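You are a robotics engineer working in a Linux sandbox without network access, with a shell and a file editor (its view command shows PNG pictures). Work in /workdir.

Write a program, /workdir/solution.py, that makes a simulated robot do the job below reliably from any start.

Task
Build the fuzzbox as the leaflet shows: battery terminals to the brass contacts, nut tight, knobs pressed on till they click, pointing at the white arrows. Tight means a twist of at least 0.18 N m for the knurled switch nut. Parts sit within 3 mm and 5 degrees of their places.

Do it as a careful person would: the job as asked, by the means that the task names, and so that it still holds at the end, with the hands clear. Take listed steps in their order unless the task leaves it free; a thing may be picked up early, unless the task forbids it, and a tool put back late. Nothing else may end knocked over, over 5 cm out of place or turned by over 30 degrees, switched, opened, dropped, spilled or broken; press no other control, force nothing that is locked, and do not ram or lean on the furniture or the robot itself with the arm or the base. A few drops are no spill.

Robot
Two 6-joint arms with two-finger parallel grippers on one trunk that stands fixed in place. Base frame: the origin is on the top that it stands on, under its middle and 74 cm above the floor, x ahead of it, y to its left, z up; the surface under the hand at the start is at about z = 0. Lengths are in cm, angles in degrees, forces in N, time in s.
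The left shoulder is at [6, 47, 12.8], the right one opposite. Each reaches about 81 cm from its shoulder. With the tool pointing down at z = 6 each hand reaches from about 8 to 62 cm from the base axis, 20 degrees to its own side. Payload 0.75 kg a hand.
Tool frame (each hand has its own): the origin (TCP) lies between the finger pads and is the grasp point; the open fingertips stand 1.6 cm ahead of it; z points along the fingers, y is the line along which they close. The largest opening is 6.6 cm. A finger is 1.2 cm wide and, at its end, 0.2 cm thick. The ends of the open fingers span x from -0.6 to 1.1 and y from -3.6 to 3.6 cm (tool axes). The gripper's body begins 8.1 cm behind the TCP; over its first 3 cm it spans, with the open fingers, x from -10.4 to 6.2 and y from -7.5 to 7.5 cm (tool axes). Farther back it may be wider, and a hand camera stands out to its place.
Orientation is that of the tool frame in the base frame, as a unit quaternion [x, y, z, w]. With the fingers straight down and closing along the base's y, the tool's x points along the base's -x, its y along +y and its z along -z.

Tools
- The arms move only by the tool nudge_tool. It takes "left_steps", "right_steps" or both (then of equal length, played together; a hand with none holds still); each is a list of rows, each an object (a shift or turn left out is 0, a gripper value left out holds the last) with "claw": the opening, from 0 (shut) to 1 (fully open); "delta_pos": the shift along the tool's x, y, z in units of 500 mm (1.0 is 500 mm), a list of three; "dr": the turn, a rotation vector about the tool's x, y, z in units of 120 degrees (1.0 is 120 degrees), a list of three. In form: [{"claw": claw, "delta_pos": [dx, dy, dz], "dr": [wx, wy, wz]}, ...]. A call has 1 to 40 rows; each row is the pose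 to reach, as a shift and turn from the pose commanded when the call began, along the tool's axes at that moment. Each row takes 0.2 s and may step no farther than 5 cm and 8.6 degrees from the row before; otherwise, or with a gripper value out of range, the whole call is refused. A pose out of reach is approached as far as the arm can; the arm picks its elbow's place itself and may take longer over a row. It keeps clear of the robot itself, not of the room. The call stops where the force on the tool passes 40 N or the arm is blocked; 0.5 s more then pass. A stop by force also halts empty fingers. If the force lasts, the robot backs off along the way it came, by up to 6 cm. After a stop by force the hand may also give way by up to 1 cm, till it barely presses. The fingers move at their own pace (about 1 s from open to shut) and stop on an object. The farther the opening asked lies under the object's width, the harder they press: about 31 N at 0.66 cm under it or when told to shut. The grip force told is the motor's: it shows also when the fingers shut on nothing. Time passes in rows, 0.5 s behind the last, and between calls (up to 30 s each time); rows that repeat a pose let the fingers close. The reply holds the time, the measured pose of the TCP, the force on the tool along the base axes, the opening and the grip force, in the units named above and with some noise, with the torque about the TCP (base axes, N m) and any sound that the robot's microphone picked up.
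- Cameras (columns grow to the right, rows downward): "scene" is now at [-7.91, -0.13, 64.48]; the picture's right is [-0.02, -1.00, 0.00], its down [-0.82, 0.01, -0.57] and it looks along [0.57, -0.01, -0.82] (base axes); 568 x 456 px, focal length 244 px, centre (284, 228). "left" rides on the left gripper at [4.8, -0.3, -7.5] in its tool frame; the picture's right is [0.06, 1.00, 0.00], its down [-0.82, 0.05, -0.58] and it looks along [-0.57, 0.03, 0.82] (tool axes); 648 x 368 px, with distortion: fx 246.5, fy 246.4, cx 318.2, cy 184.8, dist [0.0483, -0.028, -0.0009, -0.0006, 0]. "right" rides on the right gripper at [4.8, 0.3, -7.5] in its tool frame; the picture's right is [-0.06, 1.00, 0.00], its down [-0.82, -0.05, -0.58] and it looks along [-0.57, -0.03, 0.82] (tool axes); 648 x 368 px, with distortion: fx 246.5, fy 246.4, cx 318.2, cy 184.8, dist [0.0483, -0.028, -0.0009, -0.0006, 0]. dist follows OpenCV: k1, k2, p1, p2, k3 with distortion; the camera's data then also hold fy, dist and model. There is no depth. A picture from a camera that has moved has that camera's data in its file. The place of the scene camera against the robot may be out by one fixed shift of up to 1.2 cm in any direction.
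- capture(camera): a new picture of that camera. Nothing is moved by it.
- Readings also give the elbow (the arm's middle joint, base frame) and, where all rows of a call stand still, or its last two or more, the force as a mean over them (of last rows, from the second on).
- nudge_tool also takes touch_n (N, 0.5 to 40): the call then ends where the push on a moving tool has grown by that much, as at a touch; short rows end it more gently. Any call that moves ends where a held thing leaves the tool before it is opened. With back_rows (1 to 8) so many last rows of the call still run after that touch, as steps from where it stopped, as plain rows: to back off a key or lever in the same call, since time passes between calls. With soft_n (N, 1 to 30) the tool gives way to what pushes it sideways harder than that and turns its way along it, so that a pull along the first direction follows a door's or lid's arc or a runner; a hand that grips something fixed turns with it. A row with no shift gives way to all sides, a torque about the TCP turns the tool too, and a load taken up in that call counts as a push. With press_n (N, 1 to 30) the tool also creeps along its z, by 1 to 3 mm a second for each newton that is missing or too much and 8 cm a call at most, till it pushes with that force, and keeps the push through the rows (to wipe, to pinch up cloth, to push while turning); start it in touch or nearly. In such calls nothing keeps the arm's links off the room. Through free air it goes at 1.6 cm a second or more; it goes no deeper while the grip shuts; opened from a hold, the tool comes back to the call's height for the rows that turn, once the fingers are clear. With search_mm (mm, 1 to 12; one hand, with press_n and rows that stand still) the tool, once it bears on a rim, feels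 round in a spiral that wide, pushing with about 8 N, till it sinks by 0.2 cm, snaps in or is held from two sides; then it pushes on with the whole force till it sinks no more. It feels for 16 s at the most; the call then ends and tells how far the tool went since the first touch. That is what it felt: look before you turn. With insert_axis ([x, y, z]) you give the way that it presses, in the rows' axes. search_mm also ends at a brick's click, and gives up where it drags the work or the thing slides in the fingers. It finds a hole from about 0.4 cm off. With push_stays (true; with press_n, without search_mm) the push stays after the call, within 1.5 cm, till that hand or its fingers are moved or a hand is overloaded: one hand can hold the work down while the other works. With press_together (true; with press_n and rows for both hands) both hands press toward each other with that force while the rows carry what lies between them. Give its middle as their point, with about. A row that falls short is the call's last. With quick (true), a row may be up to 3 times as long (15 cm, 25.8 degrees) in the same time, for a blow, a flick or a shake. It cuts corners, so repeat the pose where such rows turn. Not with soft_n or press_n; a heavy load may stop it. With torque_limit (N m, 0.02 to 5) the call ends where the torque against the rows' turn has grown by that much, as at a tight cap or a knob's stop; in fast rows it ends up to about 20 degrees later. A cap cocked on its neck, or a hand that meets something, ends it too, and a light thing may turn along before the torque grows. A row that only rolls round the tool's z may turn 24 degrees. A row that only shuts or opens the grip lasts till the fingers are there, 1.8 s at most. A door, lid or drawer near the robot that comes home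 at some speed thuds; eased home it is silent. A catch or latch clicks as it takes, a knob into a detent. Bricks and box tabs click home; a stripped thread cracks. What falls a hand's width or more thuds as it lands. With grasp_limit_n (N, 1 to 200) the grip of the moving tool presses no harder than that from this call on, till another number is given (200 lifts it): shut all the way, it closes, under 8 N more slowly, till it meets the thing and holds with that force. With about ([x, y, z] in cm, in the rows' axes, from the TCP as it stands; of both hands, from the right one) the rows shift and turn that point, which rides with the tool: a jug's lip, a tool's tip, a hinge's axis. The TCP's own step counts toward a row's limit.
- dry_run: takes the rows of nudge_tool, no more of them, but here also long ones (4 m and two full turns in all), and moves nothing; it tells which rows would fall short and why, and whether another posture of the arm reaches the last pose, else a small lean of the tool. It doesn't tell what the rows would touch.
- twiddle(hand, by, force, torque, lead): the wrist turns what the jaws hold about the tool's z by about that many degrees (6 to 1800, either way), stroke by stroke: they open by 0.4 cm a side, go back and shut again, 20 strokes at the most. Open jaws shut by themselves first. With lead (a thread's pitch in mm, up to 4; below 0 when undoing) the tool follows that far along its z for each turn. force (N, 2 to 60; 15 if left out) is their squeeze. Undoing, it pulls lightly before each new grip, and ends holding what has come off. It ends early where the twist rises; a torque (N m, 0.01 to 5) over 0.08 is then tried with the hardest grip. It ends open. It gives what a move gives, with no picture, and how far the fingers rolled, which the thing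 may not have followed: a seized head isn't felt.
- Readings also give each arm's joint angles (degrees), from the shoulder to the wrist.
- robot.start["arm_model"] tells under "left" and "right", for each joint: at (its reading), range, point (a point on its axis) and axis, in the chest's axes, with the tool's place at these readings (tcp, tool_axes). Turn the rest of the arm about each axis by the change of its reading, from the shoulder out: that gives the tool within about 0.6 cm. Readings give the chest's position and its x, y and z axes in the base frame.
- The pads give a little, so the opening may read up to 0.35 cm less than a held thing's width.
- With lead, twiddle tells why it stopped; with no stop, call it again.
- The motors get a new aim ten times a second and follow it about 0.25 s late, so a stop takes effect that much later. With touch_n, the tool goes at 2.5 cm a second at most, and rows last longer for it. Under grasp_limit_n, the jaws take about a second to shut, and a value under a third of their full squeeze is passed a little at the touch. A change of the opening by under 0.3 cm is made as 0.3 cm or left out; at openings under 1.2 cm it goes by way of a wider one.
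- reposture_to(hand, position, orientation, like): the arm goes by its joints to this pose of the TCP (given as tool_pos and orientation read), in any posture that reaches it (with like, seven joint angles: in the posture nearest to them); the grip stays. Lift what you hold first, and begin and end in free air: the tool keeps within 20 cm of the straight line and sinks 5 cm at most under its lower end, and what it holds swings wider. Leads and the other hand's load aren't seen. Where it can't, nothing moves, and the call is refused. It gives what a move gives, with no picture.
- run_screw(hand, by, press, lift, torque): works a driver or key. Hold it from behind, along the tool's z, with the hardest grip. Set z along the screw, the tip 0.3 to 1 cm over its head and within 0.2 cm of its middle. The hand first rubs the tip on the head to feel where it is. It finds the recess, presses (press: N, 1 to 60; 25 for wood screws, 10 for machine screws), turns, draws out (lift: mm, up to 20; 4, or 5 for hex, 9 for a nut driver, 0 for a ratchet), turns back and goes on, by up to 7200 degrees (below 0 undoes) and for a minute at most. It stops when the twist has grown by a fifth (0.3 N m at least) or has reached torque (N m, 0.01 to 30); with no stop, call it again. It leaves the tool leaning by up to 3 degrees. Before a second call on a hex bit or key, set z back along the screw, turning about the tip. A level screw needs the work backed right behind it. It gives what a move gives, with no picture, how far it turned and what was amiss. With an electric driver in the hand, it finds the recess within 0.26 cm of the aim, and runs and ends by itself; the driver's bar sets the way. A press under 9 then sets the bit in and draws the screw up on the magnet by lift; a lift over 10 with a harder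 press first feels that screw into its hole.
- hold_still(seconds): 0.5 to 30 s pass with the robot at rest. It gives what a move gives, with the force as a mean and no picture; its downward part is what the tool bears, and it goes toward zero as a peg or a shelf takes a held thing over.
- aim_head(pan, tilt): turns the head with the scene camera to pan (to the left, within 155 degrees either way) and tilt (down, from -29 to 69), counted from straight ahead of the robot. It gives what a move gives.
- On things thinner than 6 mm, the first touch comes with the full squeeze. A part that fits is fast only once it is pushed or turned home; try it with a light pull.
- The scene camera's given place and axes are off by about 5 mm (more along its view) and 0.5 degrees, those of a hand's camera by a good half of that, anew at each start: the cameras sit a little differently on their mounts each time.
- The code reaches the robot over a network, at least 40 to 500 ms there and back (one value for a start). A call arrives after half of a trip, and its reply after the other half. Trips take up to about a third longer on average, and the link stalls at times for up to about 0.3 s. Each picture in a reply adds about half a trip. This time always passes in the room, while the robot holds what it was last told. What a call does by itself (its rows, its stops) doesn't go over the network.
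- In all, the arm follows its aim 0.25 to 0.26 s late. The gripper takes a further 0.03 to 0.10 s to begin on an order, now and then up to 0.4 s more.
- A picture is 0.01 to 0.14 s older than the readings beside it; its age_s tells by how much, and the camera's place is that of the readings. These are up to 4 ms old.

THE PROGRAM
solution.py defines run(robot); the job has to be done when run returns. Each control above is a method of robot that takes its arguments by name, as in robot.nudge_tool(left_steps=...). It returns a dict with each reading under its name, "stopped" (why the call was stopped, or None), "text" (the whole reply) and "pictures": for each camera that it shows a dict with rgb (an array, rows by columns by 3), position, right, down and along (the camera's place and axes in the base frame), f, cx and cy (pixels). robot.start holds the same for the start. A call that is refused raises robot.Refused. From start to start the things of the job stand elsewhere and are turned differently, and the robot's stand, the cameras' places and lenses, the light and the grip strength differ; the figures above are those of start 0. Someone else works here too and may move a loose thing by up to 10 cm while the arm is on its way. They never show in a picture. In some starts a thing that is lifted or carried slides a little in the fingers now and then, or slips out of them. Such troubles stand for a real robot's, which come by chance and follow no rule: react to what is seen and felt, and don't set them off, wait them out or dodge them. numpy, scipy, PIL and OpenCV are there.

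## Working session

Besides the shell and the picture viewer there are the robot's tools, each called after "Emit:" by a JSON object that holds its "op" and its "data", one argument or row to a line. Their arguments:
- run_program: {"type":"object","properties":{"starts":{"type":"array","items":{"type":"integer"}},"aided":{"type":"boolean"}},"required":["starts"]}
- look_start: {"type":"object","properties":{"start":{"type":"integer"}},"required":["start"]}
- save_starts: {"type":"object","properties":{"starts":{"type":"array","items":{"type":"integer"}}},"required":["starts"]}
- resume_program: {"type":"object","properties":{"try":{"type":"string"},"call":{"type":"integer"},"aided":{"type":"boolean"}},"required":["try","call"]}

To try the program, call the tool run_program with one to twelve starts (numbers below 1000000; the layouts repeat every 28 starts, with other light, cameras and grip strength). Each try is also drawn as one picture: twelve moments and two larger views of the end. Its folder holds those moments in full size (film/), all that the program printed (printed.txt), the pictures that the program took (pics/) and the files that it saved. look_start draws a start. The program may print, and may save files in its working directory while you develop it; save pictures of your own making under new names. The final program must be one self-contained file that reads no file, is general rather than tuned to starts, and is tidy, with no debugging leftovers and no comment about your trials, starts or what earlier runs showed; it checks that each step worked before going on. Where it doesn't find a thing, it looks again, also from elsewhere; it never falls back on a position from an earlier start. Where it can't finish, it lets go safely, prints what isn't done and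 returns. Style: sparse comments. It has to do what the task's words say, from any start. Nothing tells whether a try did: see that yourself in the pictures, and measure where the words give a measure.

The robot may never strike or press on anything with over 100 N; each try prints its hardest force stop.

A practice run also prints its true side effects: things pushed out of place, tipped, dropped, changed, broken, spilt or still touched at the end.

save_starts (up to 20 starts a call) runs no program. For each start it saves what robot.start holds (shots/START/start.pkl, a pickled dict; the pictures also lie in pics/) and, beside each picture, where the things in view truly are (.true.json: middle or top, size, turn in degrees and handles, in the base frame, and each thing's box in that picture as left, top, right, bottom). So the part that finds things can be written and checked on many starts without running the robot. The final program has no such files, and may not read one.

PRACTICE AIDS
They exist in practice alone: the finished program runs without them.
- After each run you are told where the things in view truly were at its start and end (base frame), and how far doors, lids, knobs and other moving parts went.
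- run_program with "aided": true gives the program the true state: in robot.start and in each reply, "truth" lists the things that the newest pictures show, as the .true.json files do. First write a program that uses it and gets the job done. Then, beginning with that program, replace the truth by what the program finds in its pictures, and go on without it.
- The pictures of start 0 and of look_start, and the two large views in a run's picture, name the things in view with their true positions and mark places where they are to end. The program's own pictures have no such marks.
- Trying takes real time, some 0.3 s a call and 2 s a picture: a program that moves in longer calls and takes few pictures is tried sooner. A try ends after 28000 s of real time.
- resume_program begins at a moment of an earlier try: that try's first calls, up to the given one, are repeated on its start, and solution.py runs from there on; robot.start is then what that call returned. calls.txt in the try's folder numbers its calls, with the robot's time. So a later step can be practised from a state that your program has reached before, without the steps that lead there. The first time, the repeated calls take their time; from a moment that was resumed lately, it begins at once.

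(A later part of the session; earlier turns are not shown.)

View /workdir/tmp/a.png

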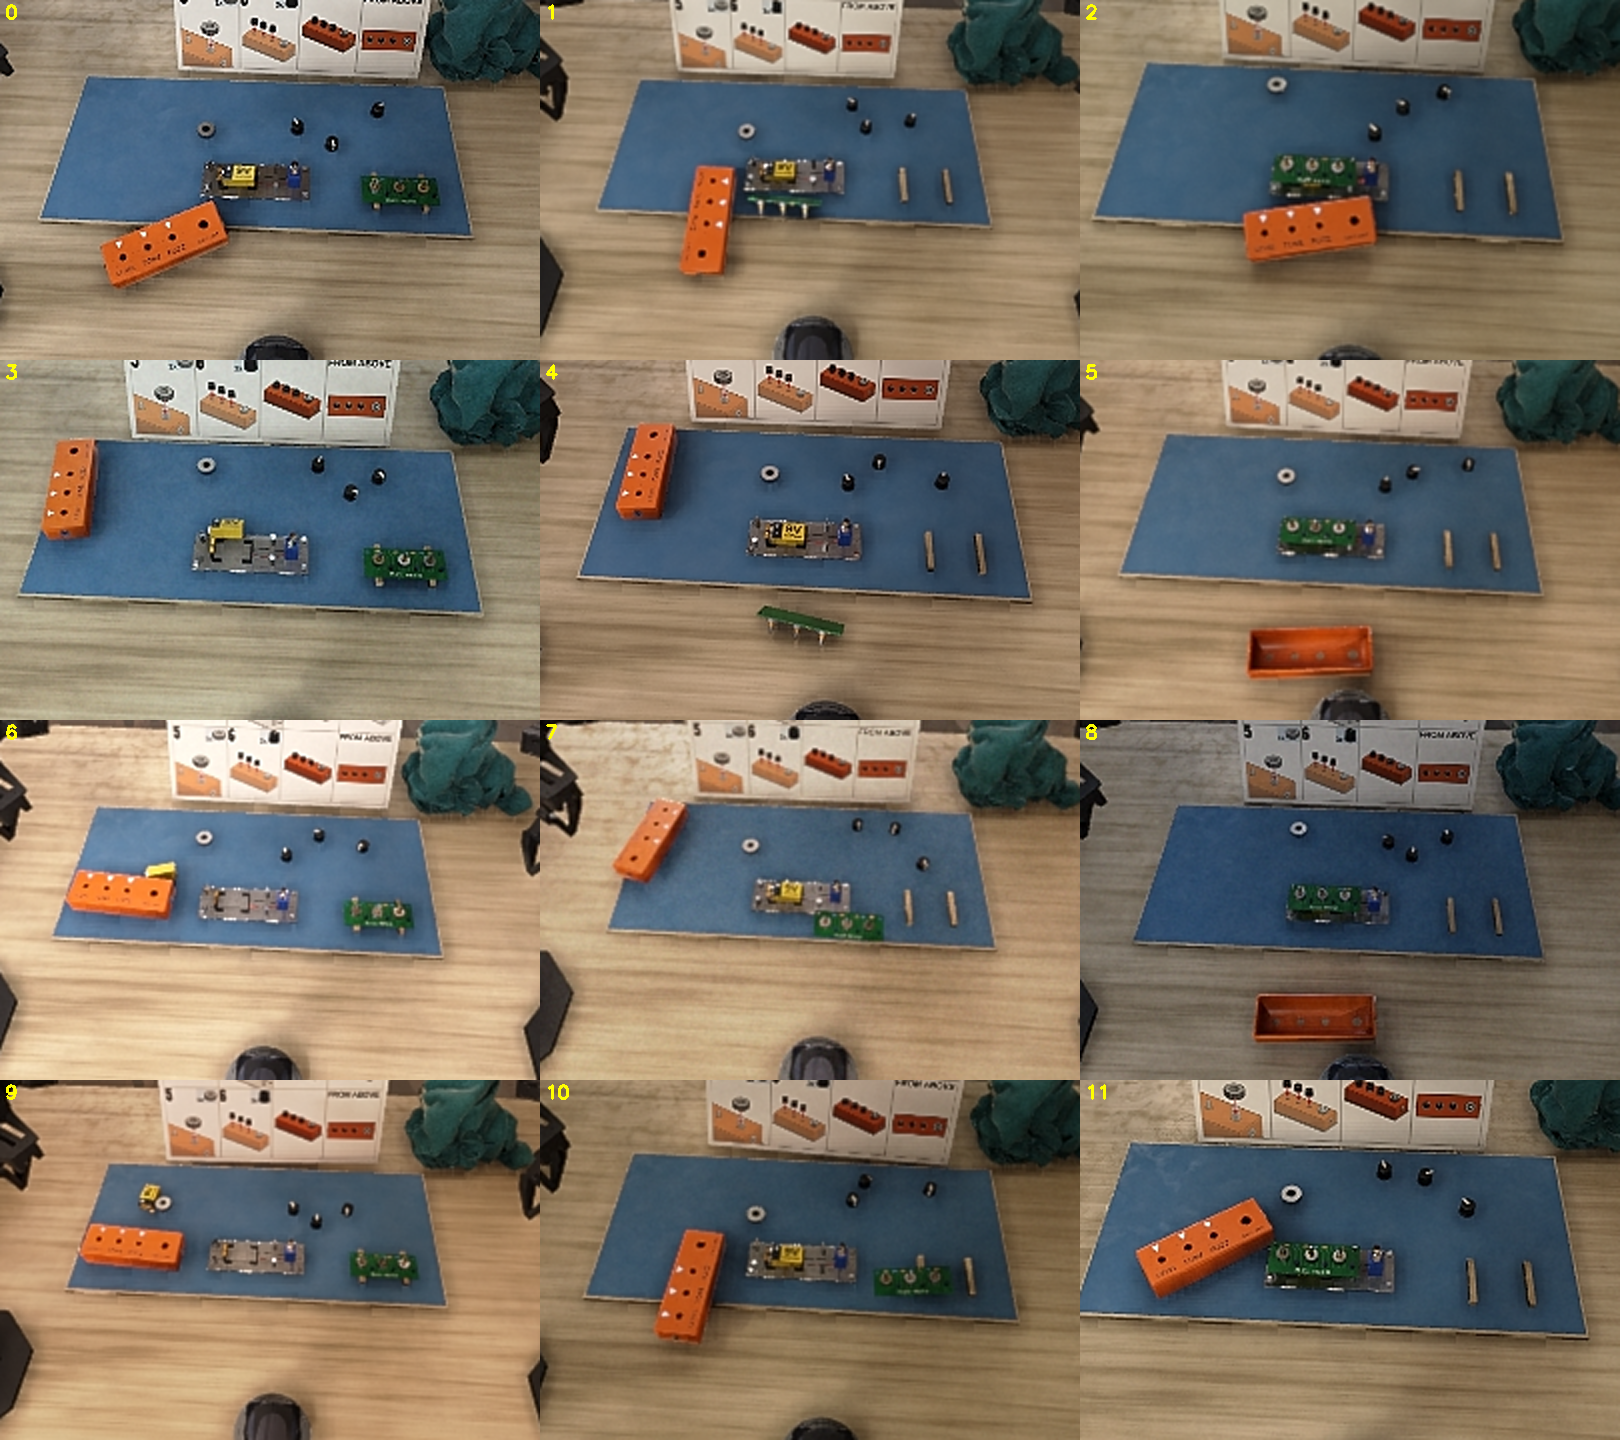

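```bash
cd /workdir && wc -l src/*.py && cat src/1_geom.py src/2_models.py
```

```text
   99 src/1_geom.py
  211 src/2_models.py
  190 src/3_vision.py
   66 src/3b_plan.py
  106 src/4_belief.py
  250 src/5_arm.py
  284 src/6_job.py
  461 src/7_steps.py
 1667 total
"""Builds the fuzzbox: battery, circuit board, cover, switch nut and three knobs.

Lengths are in cm and angles in degrees. Parts are found by colour, then measured by fitting the
edges of small solid models to the hand cameras' pictures. One Kalman filter holds the parts' poses
and the errors of the arms and cameras, so that every picture also calibrates the robot.
"""
from functools import partial

import cv2
import numpy as np
from scipy.spatial.transform import Rotation

RAD = np.pi / 180


class Trouble(Exception):
    pass


# ---------------------------------------------------------------- poses

def rot(v):
    return Rotation.from_rotvec(v, degrees=True).as_matrix()


def rotvec(R):
    return Rotation.from_matrix(R).as_rotvec(degrees=True)


def pose(p=(0, 0, 0), R=np.eye(3)):
    T = np.eye(4)
    T[:3, 3], T[:3, :3] = p, R
    return T


def flat(x=0, y=0, z=0, yaw=0):
    return pose((x, y, z), rot([0, 0, yaw]))


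def hand_down(p, yaw, pitch=0):
    """Tool pose with the fingers down; at yaw 0 the camera is on the robot's side."""
    return pose(p, rot([0, 0, yaw]) @ rot([0, 180 - pitch, 0]))


def raised(T, height):
    return pose((0, 0, height)) @ T


def inv(T):
    return pose(-T[:3, :3].T @ T[:3, 3], T[:3, :3].T)


def apply(T, points):
    return np.asarray(points, float) @ T[:3, :3].T + T[:3, 3]


def bump(T, step):
    return T @ pose(step[:3], rot(step[3:]))


def gap(A, B):
    """The step, in the axes of A, that bumps A to B."""
    D = inv(A) @ B
    return np.r_[D[:3, 3], rotvec(D[:3, :3])]


def adjoint(T):
    """Turns a small step of T's parent frame into the step that T makes in its own axes."""
    R, p = T[:3, :3], T[:3, 3]
    A = np.zeros((6, 6))
    A[:3, :3] = A[3:, 3:] = R.T
    A[:3, 3:] = R.T @ np.cross(p, np.eye(3)) * RAD
    return A


def heading(T):
    return np.arctan2(T[1, 0], T[0, 0]) / RAD


def tilt(T):
    return np.arccos(np.clip(T[2, 2], -1, 1)) / RAD


def wrap(angle):
    return (angle + 180) % 360 - 180


def norm(v):
    return np.linalg.norm(v, axis=-1)


def unit(v):
    return v / np.maximum(norm(v), 1e-9)[..., None]


def spread(*sigmas):
    return np.diag(np.square(sigmas, dtype=float))


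# ---------------------------------------------------------------- solid models

def tone(rgb):
    """Log brightness and two log colour ratios: a colour cast only shifts them."""
    r, g, b = np.moveaxis(np.log(np.asarray(rgb, np.float32) + 12), -1, 0)
    return np.stack([(r + g + b) / 3, r - b, g - (r + b) / 2], -1)


# typical colour, spread of brightness, spread of hue
PAINTS = {
    "any": ((128, 128, 128), 9, 9),
    "mat": ((72, 105, 138), .3, .08),
    "wood": ((190, 160, 120), .35, .1),
    "plate": ((150, 138, 132), .6, .08),
    "black": ((33, 31, 32), .35, .2),
    "blue": ((30, 42, 110), .4, .15),
    "brass": ((160, 115, 40), .6, .15),
    "steel": ((130, 125, 122), 1.2, .2),
    "tin": ((140, 125, 112), .5, .1),
    "mirror": ((128, 128, 128), 9, 9),
    "green": ((25, 78, 35), .35, .15),
    "orange": ((235, 115, 40), .3, .15),
    "yellow": ((225, 200, 55), .35, .15),
    "white": ((235, 230, 225), .2, .08),
    "finger": ((40, 36, 35), .35, 2),
    "light": ((140, 140, 140), .4, 2),
}
PAINT = {name: i for i, name in enumerate(PAINTS)}
TONE = tone([colour for colour, _, _ in PAINTS.values()])
TONE_VAR = np.square([(light, hue, .7 * hue) for _, light, hue in PAINTS.values()])


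def line_points(ends):
    points, tangents = [], []
    for a, b in ends:
        n = int(norm(b - a) / .16 + .513) + 1
        points.append(a + (b - a) * ((np.arange(n) + .5) / n)[:, None])
        tangents.append(np.tile(unit(b - a), (n, 1)))
    return np.vstack(points), np.vstack(tangents)


class Solid:
    """A convex body between two level polygons, both given anticlockwise; edges: how far they count in a fit."""

    def __init__(self, paint, low, high, edges=True):
        self.paint, self.edges = PAINT[paint], edges
        self.low, self.high = low, high = np.array(low, float), np.array(high, float)
        self.z = low[0, 2], high[0, 2]
        self.thin = self.z[1] - self.z[0] < .05
        sides = unit(np.cross(np.roll(low, -1, 0) - low, high - low))
        self.normals = np.vstack([sides, [0, 0, 1], [0, 0, -1]])
        self.offsets = np.r_[(sides * low).sum(1), self.z[1], -self.z[0]]
        self.points, self.tangents = self.rims()

    def rims(self):
        ends = list(zip(self.high, np.roll(self.high, -1, 0)))
        if not self.thin:
            ends += [*zip(self.low, np.roll(self.low, -1, 0)), *zip(self.low, self.high)]
        return line_points(ends)

    def outline(self, eye):
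        return self.points, self.tangents


class Cone(Solid):
    def __init__(self, paint, x, y, r0, r1, z0, z1, edges=True):
        self.axis, self.radii = np.array([x, y], float), (r0, r1)
        angles = np.linspace(0, 2 * np.pi, 24 if r0 > .6 else 14, endpoint=False)
        grow = 2 / (1 + np.cos(angles[1] / 2))
        super().__init__(paint, self.ring(grow * r0, z0, angles), self.ring(grow * r1, z1, angles), edges)

    def ring(self, r, z, angles):
        return np.c_[self.axis + r * np.c_[np.cos(angles), np.sin(angles)], np.full(len(angles), z)]

    def rims(self):
        points, tangents = [], []
        for r, z in list(zip(self.radii, self.z))[int(self.thin):]:
            angles = np.linspace(0, 2 * np.pi, int(r * 41.3) + 6, endpoint=False)
            points.append(self.ring(r, z, angles))
            tangents.append(np.c_[-np.sin(angles), np.cos(angles), 0 * angles])
        return np.vstack(points), np.vstack(tangents)

    def outline(self, eye):
        if self.thin:
            return self.points, self.tangents
        (r0, r1), (z0, z1), away = self.radii, self.z, eye[:2] - self.axis
        cosine = (r0 + (r1 - r0) * (eye[2] - z0) / (z1 - z0)) / max(norm(away), 1e-6)
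        angles = np.arctan2(away[1], away[0]) + np.array([1, -1]) * np.arccos(np.clip(cosine, -1, 1))
        points, tangents = line_points(zip(self.ring(r0, z0, angles), self.ring(r1, z1, angles)))
        return np.vstack([self.points, points]), np.vstack([self.tangents, tangents])


class Hole(Cone):
    """A hole in a level face, of which only the near rim shows sharply."""

    def __init__(self, x, radius, z):
        super().__init__("mirror", x, 0, radius, radius, z, z + .005)

    def outline(self, eye):
        near = (self.points[:, :2] - self.axis) @ (eye[:2] - self.axis) > 0
        return self.points[near], self.tangents[near]


def oblong(x0, x1, y0, y1, z):
    (x0, x1), (y0, y1) = sorted((x0, x1)), sorted((y0, y1))
    return [(x0, y0, z), (x1, y0, z), (x1, y1, z), (x0, y1, z)]


def box(paint, x0, x1, y0, y1, z0, z1, edges=True):
    return Solid(paint, oblong(x0, x1, y0, y1, z0), oblong(x0, x1, y0, y1, z1), edges)


def decal(paint, corners, z):
    return Solid(paint, [(x, y, z) for x, y in corners], [(x, y, z + .005) for x, y in corners])


# Each part has its origin under its middle. On the base, +x is the switch's end and +y the arrows' side.
PLATE_TOP, POST_TOP, PIN_TOP, BUTTON_TOP, COVER_HEIGHT = .3, 2.12, 3.12, 5.63, 3.4
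SHAFTS, SWITCH = (-5.6, -2.2, 1.2), 5.6
BOARD_X, BATTERY_X, TRAY = -1.9, -2.5, .62
THREAD, PITCH = .58, .1


def base_model():
    model = [box("mat", -8, 8, -2.9, 2.9, 0, PLATE_TOP - .02, edges=False),
             box("plate", -8, 8, -2.9, 2.9, PLATE_TOP - .02, PLATE_TOP),
             box("blue", SWITCH - .87, SWITCH + .87, -.87, .87, PLATE_TOP, 3.375),
             Cone("steel", SWITCH, 0, .6, .6, 3.375, 4.65),
             Cone("steel", SWITCH, 0, .4, .4, 4.65, 5.15),
             Cone("steel", SWITCH, 0, .5, .5, 5.15, BUTTON_TOP - .12),
             Cone("steel", SWITCH, 0, .5, .35, BUTTON_TOP - .12, BUTTON_TOP),
             box("black", .03, .3, -1.67, 1.67, PLATE_TOP, 1.11),
             box("black", -5.28, -5, -1.41, 1.41, PLATE_TOP, 1.59)]
    for side in (1, -1):
        model += [box("black", -1.06, .3, side * 1.41, side * 1.67, PLATE_TOP, 1.11),
                  box("black", -5.28, -3.91, side * 1.41, side * 1.67, PLATE_TOP, 1.11),
                  box("brass", -5.45, -5.01, side * .17, side * 1.1, .69, 2)]
        for end in (1, -1):
            model += [Cone("any", BOARD_X + end * 4.9, side * 1.6, .42, .42, PLATE_TOP, POST_TOP, edges=False),
                      box("any", end * 7.1, end * 7.7, side * 2, side * 2.6, PLATE_TOP, .8, edges=False)]
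        model.append(Cone("any", BOARD_X + side * 4.9, 1.6, .22, .15, POST_TOP, PIN_TOP, edges=False))
    return model


def battery_model():
    return [box("yellow", -2.05, 2.4, -1.3, 1.3, 0, 1.67),
            Solid("yellow", oblong(-2.05, 2.4, -1.3, 1.3, 1.67), oblong(-1.97, 2.32, -1.22, 1.22, 1.75)),
            box("black", -1.97, -.68, -1.24, 1.24, 1.75, 1.755),
            box("any", -2.4, -2.05, -1, 1, .45, 1.3, edges=False),
            box("any", -.5, 2.05, -1.05, 1.05, 1.75, 1.755, edges=False)]


def board_model():
    model = [box("green", -5.5, 5.5, -2.2, 2.2, 0, .16)]
    for x in np.subtract(SHAFTS, BOARD_X):
        model += [Cone("any", x, 0, .8, .8, .16, 1.14, edges=False),
                  Cone("tin", x, 0, .8, .8, 1.14, 1.17),
                  Cone("brass", x, 0, .4, .4, 1.17, 1.67),
                  Cone("steel", x, 0, .29, .29, 1.67, 2.55),
                  Cone("steel", x, 0, .29, .15, 2.55, 2.9)]
    return model + [Cone("any", x, -.85, .3, .3, .16, 1, edges=False) for x in (-2, 1.45, 4.7)]


def cover_model():
    top, shoulder = COVER_HEIGHT, COVER_HEIGHT - .21
    model = [box("orange", -7.97, 7.97, -2.87, 2.87, 0, shoulder, edges=.12),
             Solid("orange", oblong(-7.97, 7.97, -2.87, 2.87, shoulder), oblong(-7.76, 7.76, -2.66, 2.66, top), edges=.12),
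             Hole(SWITCH, .64, top)]
    for x in SHAFTS:
        model += [Hole(x, .49, top), decal("white", [(x, 1.205), (x + .475, 2.262), (x - .475, 2.262)], top)]
    return model


def nut_model():
    return [Cone("any", 0, 0, 1.32, 1.32, 0, 1.19, edges=False),
            Cone("mirror", 0, 0, 1.33, 1.33, 1.19, 1.2),
            Cone("any", 0, 0, .645, .645, 1.2, 1.205)]


def knob_model():
    return [Cone("black", 0, 0, 1, .89, 0, 1.7), box("white", -.115, .115, 0, .92, 1.7, 1.71)]


def finger_section(side, opening, z):
    """Corners of a finger's cross section at height z of the tool frame."""
    x0, x1, y0, y1 = np.array([-.127, .866, -.025, .1]) + (1.7 - z) * np.array([-.362, .224, .102, .39])
    return oblong(x0, x1, side * (opening / 2 + y0), side * (opening / 2 + y1), z)


def fingers_model(opening):
    model = [box("light", -90, 90, -90, 90, 30, 31, edges=False)]
    for side in (1, -1):
        model += [Solid("finger", finger_section(side, opening, -1.4), finger_section(side, opening, 1.7)),
                  box("any", -3, 4, side * (opening / 2 - .2), side * (opening / 2 + 3), -5, -1.3, edges=False)]
    return model


def cast(scene, eye, rays):
    """Distance to, and paint of, the first solid along each ray."""
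    nearest, paint = np.full(len(rays), np.inf), np.zeros(len(rays), int)
    for model, T in scene:
        origin, directions = apply(inv(T), eye), (rays @ T[:3, :3]).T
        for solid in model:
            slope = solid.normals @ directions
            t = (solid.offsets - solid.normals @ origin)[:, None] / np.where(abs(slope) < 1e-9, 1e-9, slope)
            enter, leave = np.where(slope < 0, t, -np.inf).max(0), np.where(slope < 0, np.inf, t).min(0)
            hit = (enter < leave) & (enter > 0) & (enter < nearest)
            nearest[hit], paint[hit] = enter[hit], solid.paint
    return nearest, paint
```

```bash
cd /workdir && cat src/3_vision.py src/3b_plan.py
```

```text
# ---------------------------------------------------------------- pictures

def sample(image, uv):
    grid = uv.astype(np.float32).reshape(len(uv), -1, 2)
    values = cv2.remap(image, grid[..., 0], grid[..., 1], cv2.INTER_LINEAR, borderMode=cv2.BORDER_REPLICATE)
    return values.reshape(*uv.shape[:-1], -1)


def fill_hull(mask, uv):
    cv2.fillConvexPoly(mask, cv2.convexHull(np.round(uv).astype(np.int32)), 1)


def camera_pose(picture):
    axes = np.array([picture["right"], picture["down"], picture["along"]]).T
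    return pose(picture["position"], Rotation.from_matrix(axes).as_matrix())


class View:
    def __init__(self, picture):
        self.image = picture["rgb"].astype(np.float32)
        self.tone = tone(cv2.GaussianBlur(self.image, (0, 0), .7))
        self.focal = np.array([picture["f"], picture.get("fy", picture["f"])])
        self.centre = np.array([picture["cx"], picture["cy"]])
        self.distortion = np.array(picture.get("dist", np.zeros(5)), float)
        self.T = camera_pose(picture)
        self.free = np.ones(self.image.shape[:2], bool)

    def pixels(self, points):
        u, v = np.moveaxis(points[..., :2] / np.maximum(points[..., 2:], .3), -1, 0)
        k1, k2, p1, p2, k3 = self.distortion
        r2 = np.minimum(u * u + v * v, 3)
        radial = 1 + r2 * (k1 + r2 * (k2 + r2 * k3))
        return self.centre + self.focal * np.stack([u * radial + 2 * p1 * u * v + p2 * (r2 + 2 * u * u),
                                                    v * radial + 2 * p2 * u * v + p1 * (r2 + 2 * v * v)], -1)

    def project(self, points):
        return self.pixels(apply(inv(self.T), points))

    def rays(self, uv):
        K = np.array([[self.focal[0], 0, self.centre[0]], [0, self.focal[1], self.centre[1]], [0, 0, 1]])
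        xy = cv2.undistortPoints(np.array(uv, float).reshape(-1, 1, 2), K, self.distortion).reshape(-1, 2)
        return np.c_[xy, np.ones(len(xy))] @ self.T[:3, :3].T

    def on_level(self, uv, z):
        rays = self.rays(uv)
        return self.T[:3, 3] + rays * (z - self.T[2, 3]) / np.minimum(rays[:, 2:], -1e-3)

    def shows(self, uv):
        size = np.array(self.free.shape[::-1])
        i = np.clip(np.round(uv).astype(int), 0, size - 1)
        return ((uv > 3) & (uv < size - 4)).all(-1) & self.free[i[..., 1], i[..., 0]]

    def hide_fingers(self, hand, opening):
        mask = np.zeros(self.free.shape, np.uint8)
        for side in (1, -1):
            wedge = finger_section(side, opening, 1.7) + finger_section(side, opening, -4.6)
            root = [(x, side * y, z) for x, z in ((1.8, -2.4), (-2.4, -4.6)) for y in (opening / 2 + .7, 12)]
            for corners in (wedge, root):
                fill_hull(mask, self.project(apply(hand, corners)))
        self.free = cv2.dilate(mask, np.ones((9, 9), np.uint8)) == 0


class Edges:
    """The edge points of a model that a view should show, with the colour step across each."""

    def __init__(self, view, model, T, others, spacing=2.5):
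        eye, to_camera = view.T[:3, 3], inv(view.T) @ T
        solids = [solid for solid in model if solid.edges]
        outlines = [solid.outline(apply(inv(T), eye)) for solid in solids]
        points, tangents = (np.vstack(column) for column in zip(*outlines))
        own, trust = np.repeat([(solid.paint, solid.edges) for solid in solids], [len(p) for p, _ in outlines], 0).T
        seen = apply(to_camera, points)
        uv = view.pixels(seen)
        along = view.pixels(seen + .01 * tangents @ to_camera[:3, :3].T) - uv
        index = np.flatnonzero((seen[:, 2] > 2) & view.shows(uv) & (norm(along) * seen[:, 2] > .002 * view.focal[0]))

        world = apply(T, points[index])
        depth, rays = norm(world - eye), unit(world - eye)
        across = unit(np.cross(rays, tangents[index] @ T[:3, :3].T))
        probes = rays + np.array([-2.4, -.6, .6, 2.4])[:, None, None] / view.focal[0] * across
        hit, paint = (a.reshape(4, -1) for a in cast([(model, T), *others], eye, probes.reshape(-1, 3)))
        paint[np.isinf(hit)] = PAINT["mat"]
        a, b, nearest = paint[1], paint[2], hit[1:3].min(0)
        step = TONE[b] - TONE[a]
        weights = step / (TONE_VAR[a] + TONE_VAR[b])
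        contrast = (weights * step).sum(1)
        shiny = (a == PAINT["mirror"]) != (b == PAINT["mirror"])
        keep = np.flatnonzero((paint[0] == a) & (paint[3] == b) & ((contrast > 1.4) | shiny) & (abs(nearest - depth) < .3)
                              & ((a == own[index]) | (b == own[index])))
        cells = np.round(uv[index[keep]] / spacing).astype(int) @ [1, 1000] + (a[keep] * 30 + b[keep]) * 10 ** 6
        keep = keep[np.unique(cells, return_index=True)[1]]

        self.view, self.index = view, index[keep]
        self.points, self.uv, self.trust = points[self.index], uv[self.index], trust[self.index]
        self.weights, self.shiny = weights[keep] / np.maximum(contrast[keep, None], 1), shiny[keep]
        normals = unit(along[self.index] @ [[0, 1], [-1, 0]])
        outward = ((view.project(world[keep] + .01 * across[keep]) - self.uv) * normals).sum(1)
        self.normals = normals * np.sign(outward)[:, None]

    def rise(self, steps):
        """How much of the expected colour step there is; at a mirror's rim any step counts."""
        return np.where(self.shiny[:, None], 1.2 * norm(steps), (steps * self.weights[:, None]).sum(2))

    def profiles(self, image, uv, reach):
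        offsets = np.arange(-reach, reach + .25, .5)
        line = uv[:, None] + offsets[:, None] * self.normals[:, None]
        sideways = (self.normals @ [[0, 1], [-1, 0]])[:, None]
        return offsets, sum(sample(image, line + k * sideways) for k in (-1, 0, 1)) / 3

    def measure(self, reach):
        """How far along its normal each edge lies in the picture, and whether it is there at all."""
        offsets, tones = self.profiles(self.view.tone, self.uv, reach + 1.5)
        rise, offsets = self.rise(tones[:, 6:] - tones[:, :-6]), offsets[3:-3]
        peaks = np.zeros_like(rise)
        peaks[:, 1:-1] = rise[:, 1:-1] * (rise[:, 1:-1] >= rise[:, :-2]) * (rise[:, 1:-1] > rise[:, 2:])
        best = np.argmax(np.minimum(peaks, .9) * np.exp(-.5 * (offsets / reach) ** 2), 1)
        shift = offsets[best]
        for _ in range(2):
            _, colours = self.profiles(self.view.image, self.uv + shift[:, None] * self.normals, 2.25)
            before = colours[:, :2].mean(1)
            jump = colours[:, -2:].mean(1) - before
            past = ((colours.mean(1) - before) * jump).sum(1) / np.maximum((jump * jump).sum(1), 1)
            shift = shift + np.clip(5 * (.5 - past), -1, 1)
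        clear = (peaks[np.arange(len(best)), best] > .2) & (norm(jump) > 10)
        return shift, clear & self.view.shows(self.uv + shift[:, None] * self.normals)

    def linearise(self, T):
        to_camera = inv(self.view.T) @ T
        seen = apply(to_camera, self.points)
        uv = self.view.pixels(seen)
        slope = np.stack([((self.view.pixels(seen + .01 * axis) - uv) * self.normals).sum(1) / .01
                          for axis in to_camera[:3, :3].T], 1)
        return ((uv - self.uv) * self.normals).sum(1), np.c_[slope, np.cross(self.points, slope) * RAD]


class Fit:
    """The pose of a model that best fits a view's edges and a prior pose with covariance."""

    def __init__(self, view, model, prior, covariance, others=(), turns=None):
        self.T, self.info = prior, np.zeros((6, 6))
        self.count = self.share = self.merit = self.surprise = 0
        stiffness = np.linalg.inv(covariance)
        edges = Edges(view, model, prior, others, spacing=5)
        if len(edges.uv) < 6:
            return
        slope = edges.linearise(prior)[1]
        doubt = np.sqrt(np.percentile(((slope @ covariance) * slope).sum(1), 80))
        if turns is None:
            step = min(10, 5 / RAD / (np.ptp(edges.uv, axis=0).max() / 2))
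            count = int(2.5 * np.sqrt(covariance[5, 5]) / step + .5)
            turns = step * np.arange(-count, count + 1)
        if doubt > 1.5 or len(turns) > 1:
            self.search(view, model, others, stiffness, np.clip(3 * doubt, 8, 90), turns)
        for reach in (6, 4, 2.5, 2.5):
            edges = Edges(view, model, self.T, others)
            if len(edges.uv) < 8:
                return
            shift, clear = edges.measure(reach)
            for scale in np.maximum(1.3 * reach / np.array([1, 2, 3, 3]), 1.7):
                now, slope = edges.linearise(self.T)
                miss = shift - now
                weight = edges.trust * clear * np.maximum(1 - (miss / scale) ** 2, 0) ** 2
                weight *= 4 / max(1, weight.sum() / 40)
                info = slope.T @ (slope * weight[:, None])
                pull = slope.T @ (weight * miss) - stiffness @ gap(prior, self.T)
                self.T = bump(self.T, np.linalg.solve(info + stiffness, pull))
        self.edges, self.found, self.info = edges, clear & (abs(miss) < 1.2), info
        self.count, self.share, self.merit = self.found.sum(), self.found.mean(), (self.found - .4).sum()
        step = gap(prior, self.T)
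        self.surprise = np.sqrt(step @ stiffness @ step)

    def search(self, view, model, others, stiffness, reach, turns):
        steps = 2. * np.arange(-(reach // 2), reach // 2 + 1)
        shifts = np.stack(np.meshgrid(steps, steps), -1).reshape(-1, 2)
        soft, prior, best = cv2.GaussianBlur(view.tone, (0, 0), 1), self.T, -1
        for turn in turns:
            T = prior @ flat(yaw=turn)
            edges = Edges(view, model, T, others, spacing=5)
            if len(edges.uv) < 6:
                continue
            uv, across = edges.uv[:, None] + shifts, 2 * edges.normals[:, None]
            rise = edges.rise(sample(soft, uv + across) - sample(soft, uv - across))
            score = (np.clip(rise, -.1, .6) * view.shows(uv)).mean(0) * (1 - .15 * (norm(shifts) / reach) ** 2)
            if score.max() > best:
                best, slope = score.max(), edges.linearise(T)[1]
                weighted = slope.T * 4 / len(slope)
                pull = weighted @ edges.normals @ shifts[score.argmax()]
                self.T = bump(T, np.linalg.solve(weighted @ slope + stiffness, pull))


class Plan:
    """A view laid out as seen from above, in which things are told apart by colour and size."""

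    CELL, CORNER, SHAPE = .2, np.array([2., -46.]), (300, 480)

    def __init__(self, view, level):
        cells = np.moveaxis(np.indices(self.SHAPE), 0, -1)
        points = np.dstack([self.CORNER + self.CELL * cells, np.full(self.SHAPE, level)])
        seen = apply(inv(view.T), points)
        uv = view.pixels(seen)
        self.shown = view.shows(uv) & (seen[..., 2] > .5 * norm(seen))
        tones = tone(cv2.GaussianBlur(sample(view.image, uv), (0, 0), .6))
        bluish = self.shown & (tones[..., 1] < -.2) & (tones[..., 2] < .2) & (tones[..., 0] > 3.8)
        if bluish.sum() > 500:
            tones += TONE[PAINT["mat"]] - np.median(tones[bluish], 0)
        self.light, self.warm, self.green = np.moveaxis(tones, -1, 0)
        matted = self.shown & (abs(self.warm - TONE[PAINT["mat"], 1]) < .24) & (abs(self.green - .05) < .14)
        self.mat = np.zeros(self.SHAPE, np.uint8)
        pieces = [piece for piece in self.pieces(matted, 5) if len(piece) > 1000]
        if pieces:
            fill_hull(self.mat, np.vstack(pieces)[:, ::-1])
        around = cv2.medianBlur(np.clip(40 * self.light, 0, 255).astype(np.uint8), 41) / 40
        self.light = self.light - around
        self.dark = (self.light < -.4) & (self.warm > -.45)
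        self.odd = (cv2.erode(self.mat, np.ones((5, 5), np.uint8)) > 0) & (~matted | self.dark)

    @staticmethod
    def pieces(mask, least_width=2, join=1):
        mask = cv2.morphologyEx(mask.astype(np.uint8), cv2.MORPH_CLOSE, np.ones((join, join), np.uint8))
        count, labels = cv2.connectedComponents(cv2.morphologyEx(mask, cv2.MORPH_OPEN, np.ones((least_width,) * 2)))
        return [np.argwhere(labels == i) for i in range(1, count)]

    def patches(self, name):
        coloured = {"cover": (self.warm > .9) & (self.green < .27),
                    "battery": (self.warm > .4) & (self.green > .28),
                    "circuit board": (self.warm < .3) & (self.green > .35)}
        if name in coloured:
            return self.pieces(coloured[name] & self.shown, 3, 7)
        taken = np.zeros(self.SHAPE, np.uint8)
        for other in coloured:
            for cells in self.patches(other):
                if len(cells) > 100:
                    fill_hull(taken, cells[:, ::-1])
        mask = self.odd | self.dark & (name == "knob")
        return self.pieces(mask & self.shown & (cv2.dilate(taken, np.ones((7, 7), np.uint8)) == 0), 4, 5)

    def spots(self, name, far_edge=np.inf):
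        """Middle and long direction of each patch that may be the named thing, likeliest first."""
        area, spots = {"base": 100, "cover": 110, "circuit board": 45, "battery": 10, "nut": 8, "knob": 4}[name], []
        for cells in self.patches(name):
            xy = self.CORNER + self.CELL * cells
            middle, (width, length), angle = cv2.minAreaRect(xy.astype(np.float32))
            misfit = abs(np.log(len(cells) * self.CELL ** 2 / area))
            if name in ("nut", "knob"):
                at = tuple(cells.T)
                misfit += max(0, abs(np.log((length + .2) / (width + .2))) - .4) + .6 * (1 - self.mat[at].mean())
                misfit += 2 * (np.median(self.warm[at]) > .3)
                misfit += .8 * ((np.percentile(self.light[at], 20) < -.27) != (name == "knob"))
            if misfit < 1.3 and middle[0] < far_edge:
                spots.append((misfit, np.array(middle), angle + 90 * (length > width)))
        return [spot[1:] for spot in sorted(spots, key=lambda spot: spot[0])]

    def far_edge(self):
        return self.CORNER[0] + self.CELL * np.flatnonzero(self.mat.sum(1) > 50).max(initial=0)
```

```bash
cd /workdir && cat src/4_belief.py src/5_arm.py
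```

```text
# ---------------------------------------------------------------- estimation

FULLY_OPEN = 6.6


class Frame:
    """A pose with its derivative by the filter's state."""

    def __init__(self, T, slope):
        self.T, self.slope = T, slope

    def __matmul__(self, other):
        return Frame(self.T @ other.T, adjoint(other.T) @ self.slope + other.slope)

    def inverse(self):
        T = inv(self.T)
        return Frame(T, -adjoint(T) @ self.slope)


class Belief:
    SIZE = 120
    MODEL_ERROR = spread(.015, .015, .03, .15, .15, .1)

    def __init__(self):
        self.x, self.P, self.used = np.zeros(self.SIZE), np.zeros((self.SIZE, self.SIZE)), 0

    def add(self, covariance):
        slot = slice(self.used, self.used + 6)
        self.used += 6
        self.reset(slot, covariance)
        return slot

    def reset(self, slot, covariance):
        self.x[slot], self.P[slot], self.P[:, slot] = 0, 0, 0
        self.P[slot, slot] = covariance

    def fade(self, slot, keep, sigmas):
        self.x[slot] *= keep
        self.P[slot] *= keep[:, None]
        self.P[:, slot] *= keep
        self.P[slot, slot] += np.diag((1 - keep ** 2) * sigmas ** 2)

    def frame(self, T, slot):
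        return Frame(bump(T, self.x[slot]), np.eye(self.SIZE)[slot])

    def covariance(self, frame):
        return frame.slope @ self.P @ frame.slope.T + spread(.004, .004, .004, .03, .03, .03)

    def update(self, frame, step, info):
        """Takes in a fit that moved a frame by step, with the information that its picture gave."""
        S = self.covariance(frame)
        soften = np.linalg.inv(np.eye(6) + info @ self.MODEL_ERROR)
        pull, info = soften @ (info @ step + np.linalg.solve(S, step)), soften @ info
        cross = self.P @ frame.slope.T
        gain = cross @ np.linalg.inv(np.eye(6) + info @ S)
        self.x += gain @ pull
        self.P -= gain @ info @ cross.T
        self.P = (self.P + self.P.T) / 2


class Part:
    """A thing whose pose is kept against its parent: the room, a hand or the base."""

    def __init__(self, belief, name, model, size, grip=None, seat=None, entry=0., slack=0.):
        """grip: where the pads take it; seat: its place on the base; entry, slack: how far above that it can catch."""
        self.belief, self.name, self.model, self.size = belief, name, model, np.array(size, float)
        self.grip, self.seat, self.entry, self.slack = grip, seat, entry, slack
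        self.round, self.long = size[0] == size[1], size[0] > 10
        self.opening = min(FULLY_OPEN, size[1] + 1.3)
        self.origin, self.mounted = None, False
        self.slot, self.parent, self.local = belief.add(np.zeros((6, 6))), None, None

    def put(self, local, covariance, parent=None):
        self.parent, self.local = parent, local
        self.belief.reset(self.slot, covariance)

    def loosen(self, covariance):
        self.belief.P[self.slot, self.slot] += covariance

    def turn(self, angle):
        self.belief.x[self.slot][5] += angle

    def frame(self):
        own = self.belief.frame(self.local, self.slot)
        return own if self.parent is None else self.parent.frame() @ own

    @property
    def T(self):
        return self.frame().T

    @property
    def relative(self):
        return bump(self.local, self.belief.x[self.slot])

    def corners(self):
        x, y, z = self.size
        return apply(self.T, oblong(-x / 2, x / 2, -y / 2, y / 2, 0) + oblong(-x / 2, x / 2, -y / 2, y / 2, z))

    def distance(self, points):
        local = apply(inv(self.T), points) - [0, 0, self.size[2] / 2]
        if self.round:
            local[:, 0], local[:, 1] = norm(local[:, :2]), 0
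        outside = abs(local) - self.size / 2
        return norm(np.maximum(outside, 0)) + np.minimum(outside.max(1), 0)


# ---------------------------------------------------------------- arms

class Arm:
    """One arm: its kinematics, the errors of its readings, and moves that allow for its friction."""

    JOINTS = [0, 1, 3, 4, 5, 6]
    PLAY = np.array([.07, .1, .1, .15, .15, .15])
    # How far a joint stays behind its aim: by sag and by friction, each plus a part per cm of gravity's lever
    SAG, SAG_RATE = np.array([0, .1, -1.1, 0, .07, 0]), np.array([0, .027, -.024, .04, .02, 0])
    RUB, RUB_RATE = np.array([.2, .15, .4, .25, .32, .32]), np.array([0, -.018, -.005, 0, 0, 0])
    LEAST_REVERSAL = np.array([.04, .2, .1, .1, .1, .15])
    SOFTNESS = np.array([1, 1, .45, 2, 2, 2])

    def __init__(self, robot, side, belief):
        self.robot, self.side, self.belief = robot, side, belief
        start = robot.start
        spec, chest = start["arm_model"][side], np.array(start["chest position"])
        self.q0, self.limits = (np.array(spec[key])[self.JOINTS] for key in ("at", "range"))
        self.pivots, self.axes = np.array(spec["point"])[self.JOINTS] + chest, unit(np.array(spec["axis"])[self.JOINTS])
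        self.tool0 = pose(spec["tcp"] + chest, Rotation.from_matrix(np.transpose(spec["tool_axes"])).as_matrix())
        self.sense = -np.sign(self.axes[0, 2])
        self.mount = inv(self.read_pose(start)) @ camera_pose(start["pictures"][side])
        self.offsets = belief.add(spread(1.5, 2, 2, 2, 2, 2))
        self.flex = belief.add(spread(0, .015, .015, .02, .02, 0))
        self.play = belief.add(spread(*self.PLAY))
        into_camera = adjoint(self.mount)
        self.mount_error = belief.add(into_camera @ spread(.22, .22, .27, .3, .3, .3) @ into_camera.T)
        self.q, self.way, self.trim = self.q0, np.ones(6), np.zeros((2, 6))
        self.sent, self.adrift, self.clicked, self.twin = self.read_pose(start), True, False, None
        self.read(start)

    def read_pose(self, reply):
        return pose(reply[self.side + "_tool_pos"], Rotation.from_quat(reply[self.side + "_orientation"]).as_matrix())

    def read(self, reply):
        self.opening, self.force = reply[self.side + "_gripper_width"], np.array(reply[self.side + "_ft_force"])
        self.twist = reply[self.side + "_wrist_torque"][2]
        self.listen(reply)
        self.stands_at(self.solve(self.read_pose(reply), np.array(reply[self.side + "_joint angles"])[self.JOINTS]))

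    def listen(self, reply):
        self.clicked |= any(sound in str(reply.get("heard")) for sound in ("snap", "click"))

    def stands_at(self, q):
        travel = abs(q - self.q)
        self.belief.fade(self.play, np.exp(-travel / 25 - travel.max() / 100 - .3 * np.tanh(travel)), self.PLAY)
        self.q = q

    def forward(self, q):
        """The tool's pose, and its shift and turn per degree of each joint."""
        T, axes, pivots = np.eye(4), [], []
        for axis, pivot, R in zip(self.axes, self.pivots, rot(self.axes * (q - self.q0)[:, None])):
            axes.append(T[:3, :3] @ axis)
            pivots.append(apply(T, pivot))
            T = T @ pose(pivot - R @ pivot, R)
        T = T @ self.tool0
        return T, np.vstack([np.cross(axes, T[:3, 3] - pivots).T * RAD, np.transpose(axes)])

    def solve(self, T, q):
        for _ in range(25):
            now, J = self.forward(q)
            miss = np.r_[T[:3, 3] - now[:3, 3], rotvec(T[:3, :3] @ now[:3, :3].T)]
            step = np.linalg.solve(J.T @ J + 1e-5 * np.eye(6), J.T @ miss)
            q = q + step / max(1, abs(step).max() / 20)
            if abs(step).max() < 1e-3:
                break
        return q

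    def levers(self, q):
        return self.forward(q)[1][2] / RAD

    def error(self, q):
        """True minus read joint angles."""
        x = self.belief.x
        return x[self.offsets] + x[self.play] + x[self.flex] * (self.levers(q) + [0, 45, 30, 0, 0, 0])

    def frame(self):
        T, J = self.forward(self.q + self.error(self.q))
        J = np.vstack([T[:3, :3].T @ J[:3], T[:3, :3].T @ J[3:]])
        slope = np.zeros((6, Belief.SIZE))
        slope[:, self.offsets] = slope[:, self.play] = J
        slope[:, self.flex] = J * (self.levers(self.q) + [0, 45, 30, 0, 0, 0])
        return Frame(T, slope)

    @property
    def T(self):
        return self.frame().T

    def camera(self):
        return self.frame() @ self.belief.frame(self.mount, self.mount_error)

    def look(self):
        reply = self.robot.capture(camera=self.side)
        self.listen(reply)
        view = View(reply["pictures"][self.side])
        view.T, view.arm = self.camera().T, self
        view.hide_fingers(self.T, self.opening)
        return view

    def joints_for(self, T, q):
        """The reading at which the tool truly stands at T, or None if that is out of easy reach."""
        true = self.solve(T, q + self.error(q))
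        q = true - self.error(true - self.error(q))
        easy = (q > self.limits[:, 0] + 4).all() and (q < self.limits[:, 1] - 4).all() and q[2] > 8 and q[4] > 8
        return q if easy and norm(self.forward(true)[0][:3, 3] - T[:3, 3]) < .01 else None

    def outward(self, point):
        away = point[:2] - self.pivots[0, :2]
        return np.arctan2(away[1], away[0]) / RAD

    def wrist_roll(self, T):
        return wrap(heading(T) - 180 - self.outward(T[:3, 3]))

    def posture(self, T):
        """Like joints_for, from scratch: elbow up and the wrist not wound."""
        guess = [-self.sense * self.outward(T[:3, 3]), 10, 90, 0, 80, self.sense * self.wrist_roll(T)]
        return self.joints_for(T, np.array(guess))

    def reaches(self, T, bend=20):
        """Whether the tool can stand at T with the elbow still bent by so much."""
        q = self.posture(T)
        return q is not None and (q + self.error(q))[2] > bend

    def leaned(self, T, bend=20):
        """T, with the fingers leaned from or toward the shoulder as far as the reach calls for."""
        sideways = rot([0, 0, self.outward(T[:3, 3])])[:, 1]
        for lean in sorted(range(-40, 41, 4), key=abs):
            hand = pose(T[:3, 3], rot(lean * sideways) @ T[:3, :3])
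            if self.reaches(hand, bend):
                return hand
        raise Trouble(f"the {self.side} arm can't reach {np.round(T[:3, 3])}")

    def lag(self, q, way):
        levers = self.levers(q)
        return (self.SAG + self.SAG_RATE * levers + way * (self.RUB + self.RUB_RATE * levers)
                + np.where(way > 0, *self.trim))

    def path(self, stops, pace):
        """Joint readings along straight lines through the stops; the wrist rolls the way that is open."""
        T, q, path = self.T, self.q, []
        for stop in stops:
            stop = self.leaned(stop, 10)
            roll = self.wrist_roll(stop) + self.outward(stop[:3, 3]) - self.wrist_roll(T) - self.outward(T[:3, 3])
            rest = rotvec(stop[:3, :3] @ (rot([0, 0, roll]) @ T[:3, :3]).T)
            shift, first, end = stop[:3, 3] - T[:3, 3], q, self.posture(stop)
            count = int(max(norm(shift) / 2.5, (abs(roll) + norm(rest)) / 6.5) / pace) + 1
            for s in np.arange(1, count + 1) / count:
                ahead = self.joints_for(pose(T[:3, 3] + s * shift, rot(s * rest) @ rot([0, 0, s * roll]) @ T[:3, :3]), q)
                if ahead is None:
                    ahead = first + s * (end - first)
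                path += list(np.linspace(q, ahead, int(abs(ahead - q)[:3].max() / (8 * pace)) + 2)[1:])
                q = ahead
            T = stop
        return path

    def spare_shoulder(self, q, least):
        """Keeps the shoulder from rising, as its friction is the worst; a slight lean of the hand makes up for it."""
        J, others = self.forward(q)[1] * np.array([30, 30, 30, 1, 1, 1])[:, None], [0, 2, 3, 4, 5]
        more = np.clip(least - q[1], 0, 1.2)
        return q + more * np.insert(np.linalg.lstsq(J[:, others], -J[:, 1], rcond=None)[0], 1, 1)

    def move(self, *stops, pace=1., opening=None, sinking=False, touching=False, pushes=(0,)):
        """Goes through the stops, aiming each joint ahead by its friction and learning from what is left over.

        It ends with a row for each push: degrees by which the shoulder bears down, the other joints keeping the force upright.
        """
        at, way, aims, before = self.q, self.way.copy(), [], self.q
        for q in self.path(stops, pace):
            if sinking or touching:
                q = self.spare_shoulder(q, self.q[1] + .01)
            turns_back = (q - at) * way < -self.LEAST_REVERSAL
            moves = turns_back | ((q - at) * way > 0)
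            way = np.where(turns_back, -way, way)
            if touching or sinking and q[1] >= self.q[1]:
                way[1], moves[1] = 1, True
            at = np.where(moves, q, at)
            aims.append(at + self.lag(at, way) - way * self.LEAST_REVERSAL * ~moves)
        levers = self.levers(at)
        pressing = [aims[-1] + push * self.SOFTNESS * levers / levers[1] for push in pushes]
        stopped = self.send([self.forward(aim)[0] for aim in aims + pressing], opening)
        self.way = way
        if stopped:
            raise Trouble(stopped)
        if touching:
            return
        miss = aims[-1] - self.q - self.lag(self.q, way)
        if self.adrift or abs(miss).max() > 4:
            return self.resync()
        telling = ((self.q - before) * way > .08) | (miss * way > 0)
        self.trim += telling * np.clip(miss, -.6, .6) * np.where([way > 0, way < 0], .35, .2)

    def reach(self, T, across=.15, along=.2, tries=3):
        """Comes down to T and mends what is left over."""
        for _ in range(tries):
            miss = T[:3, 3] - self.T[:3, 3]
            if norm(miss[:2]) < across and abs(miss[2]) < along and norm(gap(T, self.T)[3:]) < 1.5:
                break
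            if miss[2] > along or norm(gap(T, self.T)[3:5]) > 1.2:
                self.move(raised(T, .6))
            self.move(T, sinking=True)

    def pulse(self, T, push):
        """Presses at T and eases off within one call, as a click is only heard during a call."""
        self.move(T, touching=True, pushes=push * np.array([.4, .7, 1, 1, 1, 1, .5, 0]))

    def settled(self):
        """The aim that puts every joint in the middle of its friction, where it stays put best."""
        return self.forward(self.q + (self.lag(self.q, 1) + self.lag(self.q, -1)) / 2)[0]

    def resync(self):
        """Gives the arm, which must be free to move, a known aim again."""
        self.sent, self.adrift = self.settled(), False
        self.read(self.robot.reposture_to(hand=self.side, position=list(self.sent[:3, 3]),
                                          orientation=list(Rotation.from_matrix(self.sent[:3, :3]).as_quat()),
                                          like=list(np.insert(self.q, 2, 0))))

    def grip(self, opening):
        self.send([self.settled()] * (3 if opening else 6), opening)

    def roll(self, angle, step=20, **options):
        """Turns the wrist alone, clockwise from above; tells whether it was stopped."""
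        turns = np.linspace(0, angle, int(np.ceil(abs(angle) / step)) + 1)[1:]
        self.way[5] = -self.sense * np.sign(angle)
        return self.command([np.r_[np.zeros(5), turn] for turn in turns], **options)

    def send(self, poses, opening=None):
        """Commands the poses in turn, in rows short enough for the robot; tells why it stopped, if it did."""
        rows, last = [], self.sent
        for T in poses:
            step = gap(last, T)
            count = int(max(norm(step[:3]) / 4.8, norm(step[3:]) / 8.3)) + 1
            rows += [bump(last, step * (i + 1) / count) for i in range(count)]
            last = T
        for batch in np.array_split(rows, (len(rows) + 19) // 20):
            stopped = self.command([gap(self.sent, T) for T in batch], opening)
            if stopped:
                return stopped

    def command(self, steps, opening=None, **options):
        rows = [{"delta_pos": list(step[:3] / 50), "dr": list(step[3:] / 120)} for step in steps]
        if opening is not None:
            rows[0]["claw"] = float(np.clip(opening / FULLY_OPEN, 0, 1))
        reply = self.robot.nudge_tool(**{self.side + "_steps": rows}, **options)
        self.read(reply)
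        self.sent = bump(self.sent, steps[-1])
        if reply["stopped"]:
            self.twin.read(reply)
            for arm in (self, self.twin):
                arm.sent, arm.adrift = arm.read_pose(reply), True
        return reply["stopped"]
```

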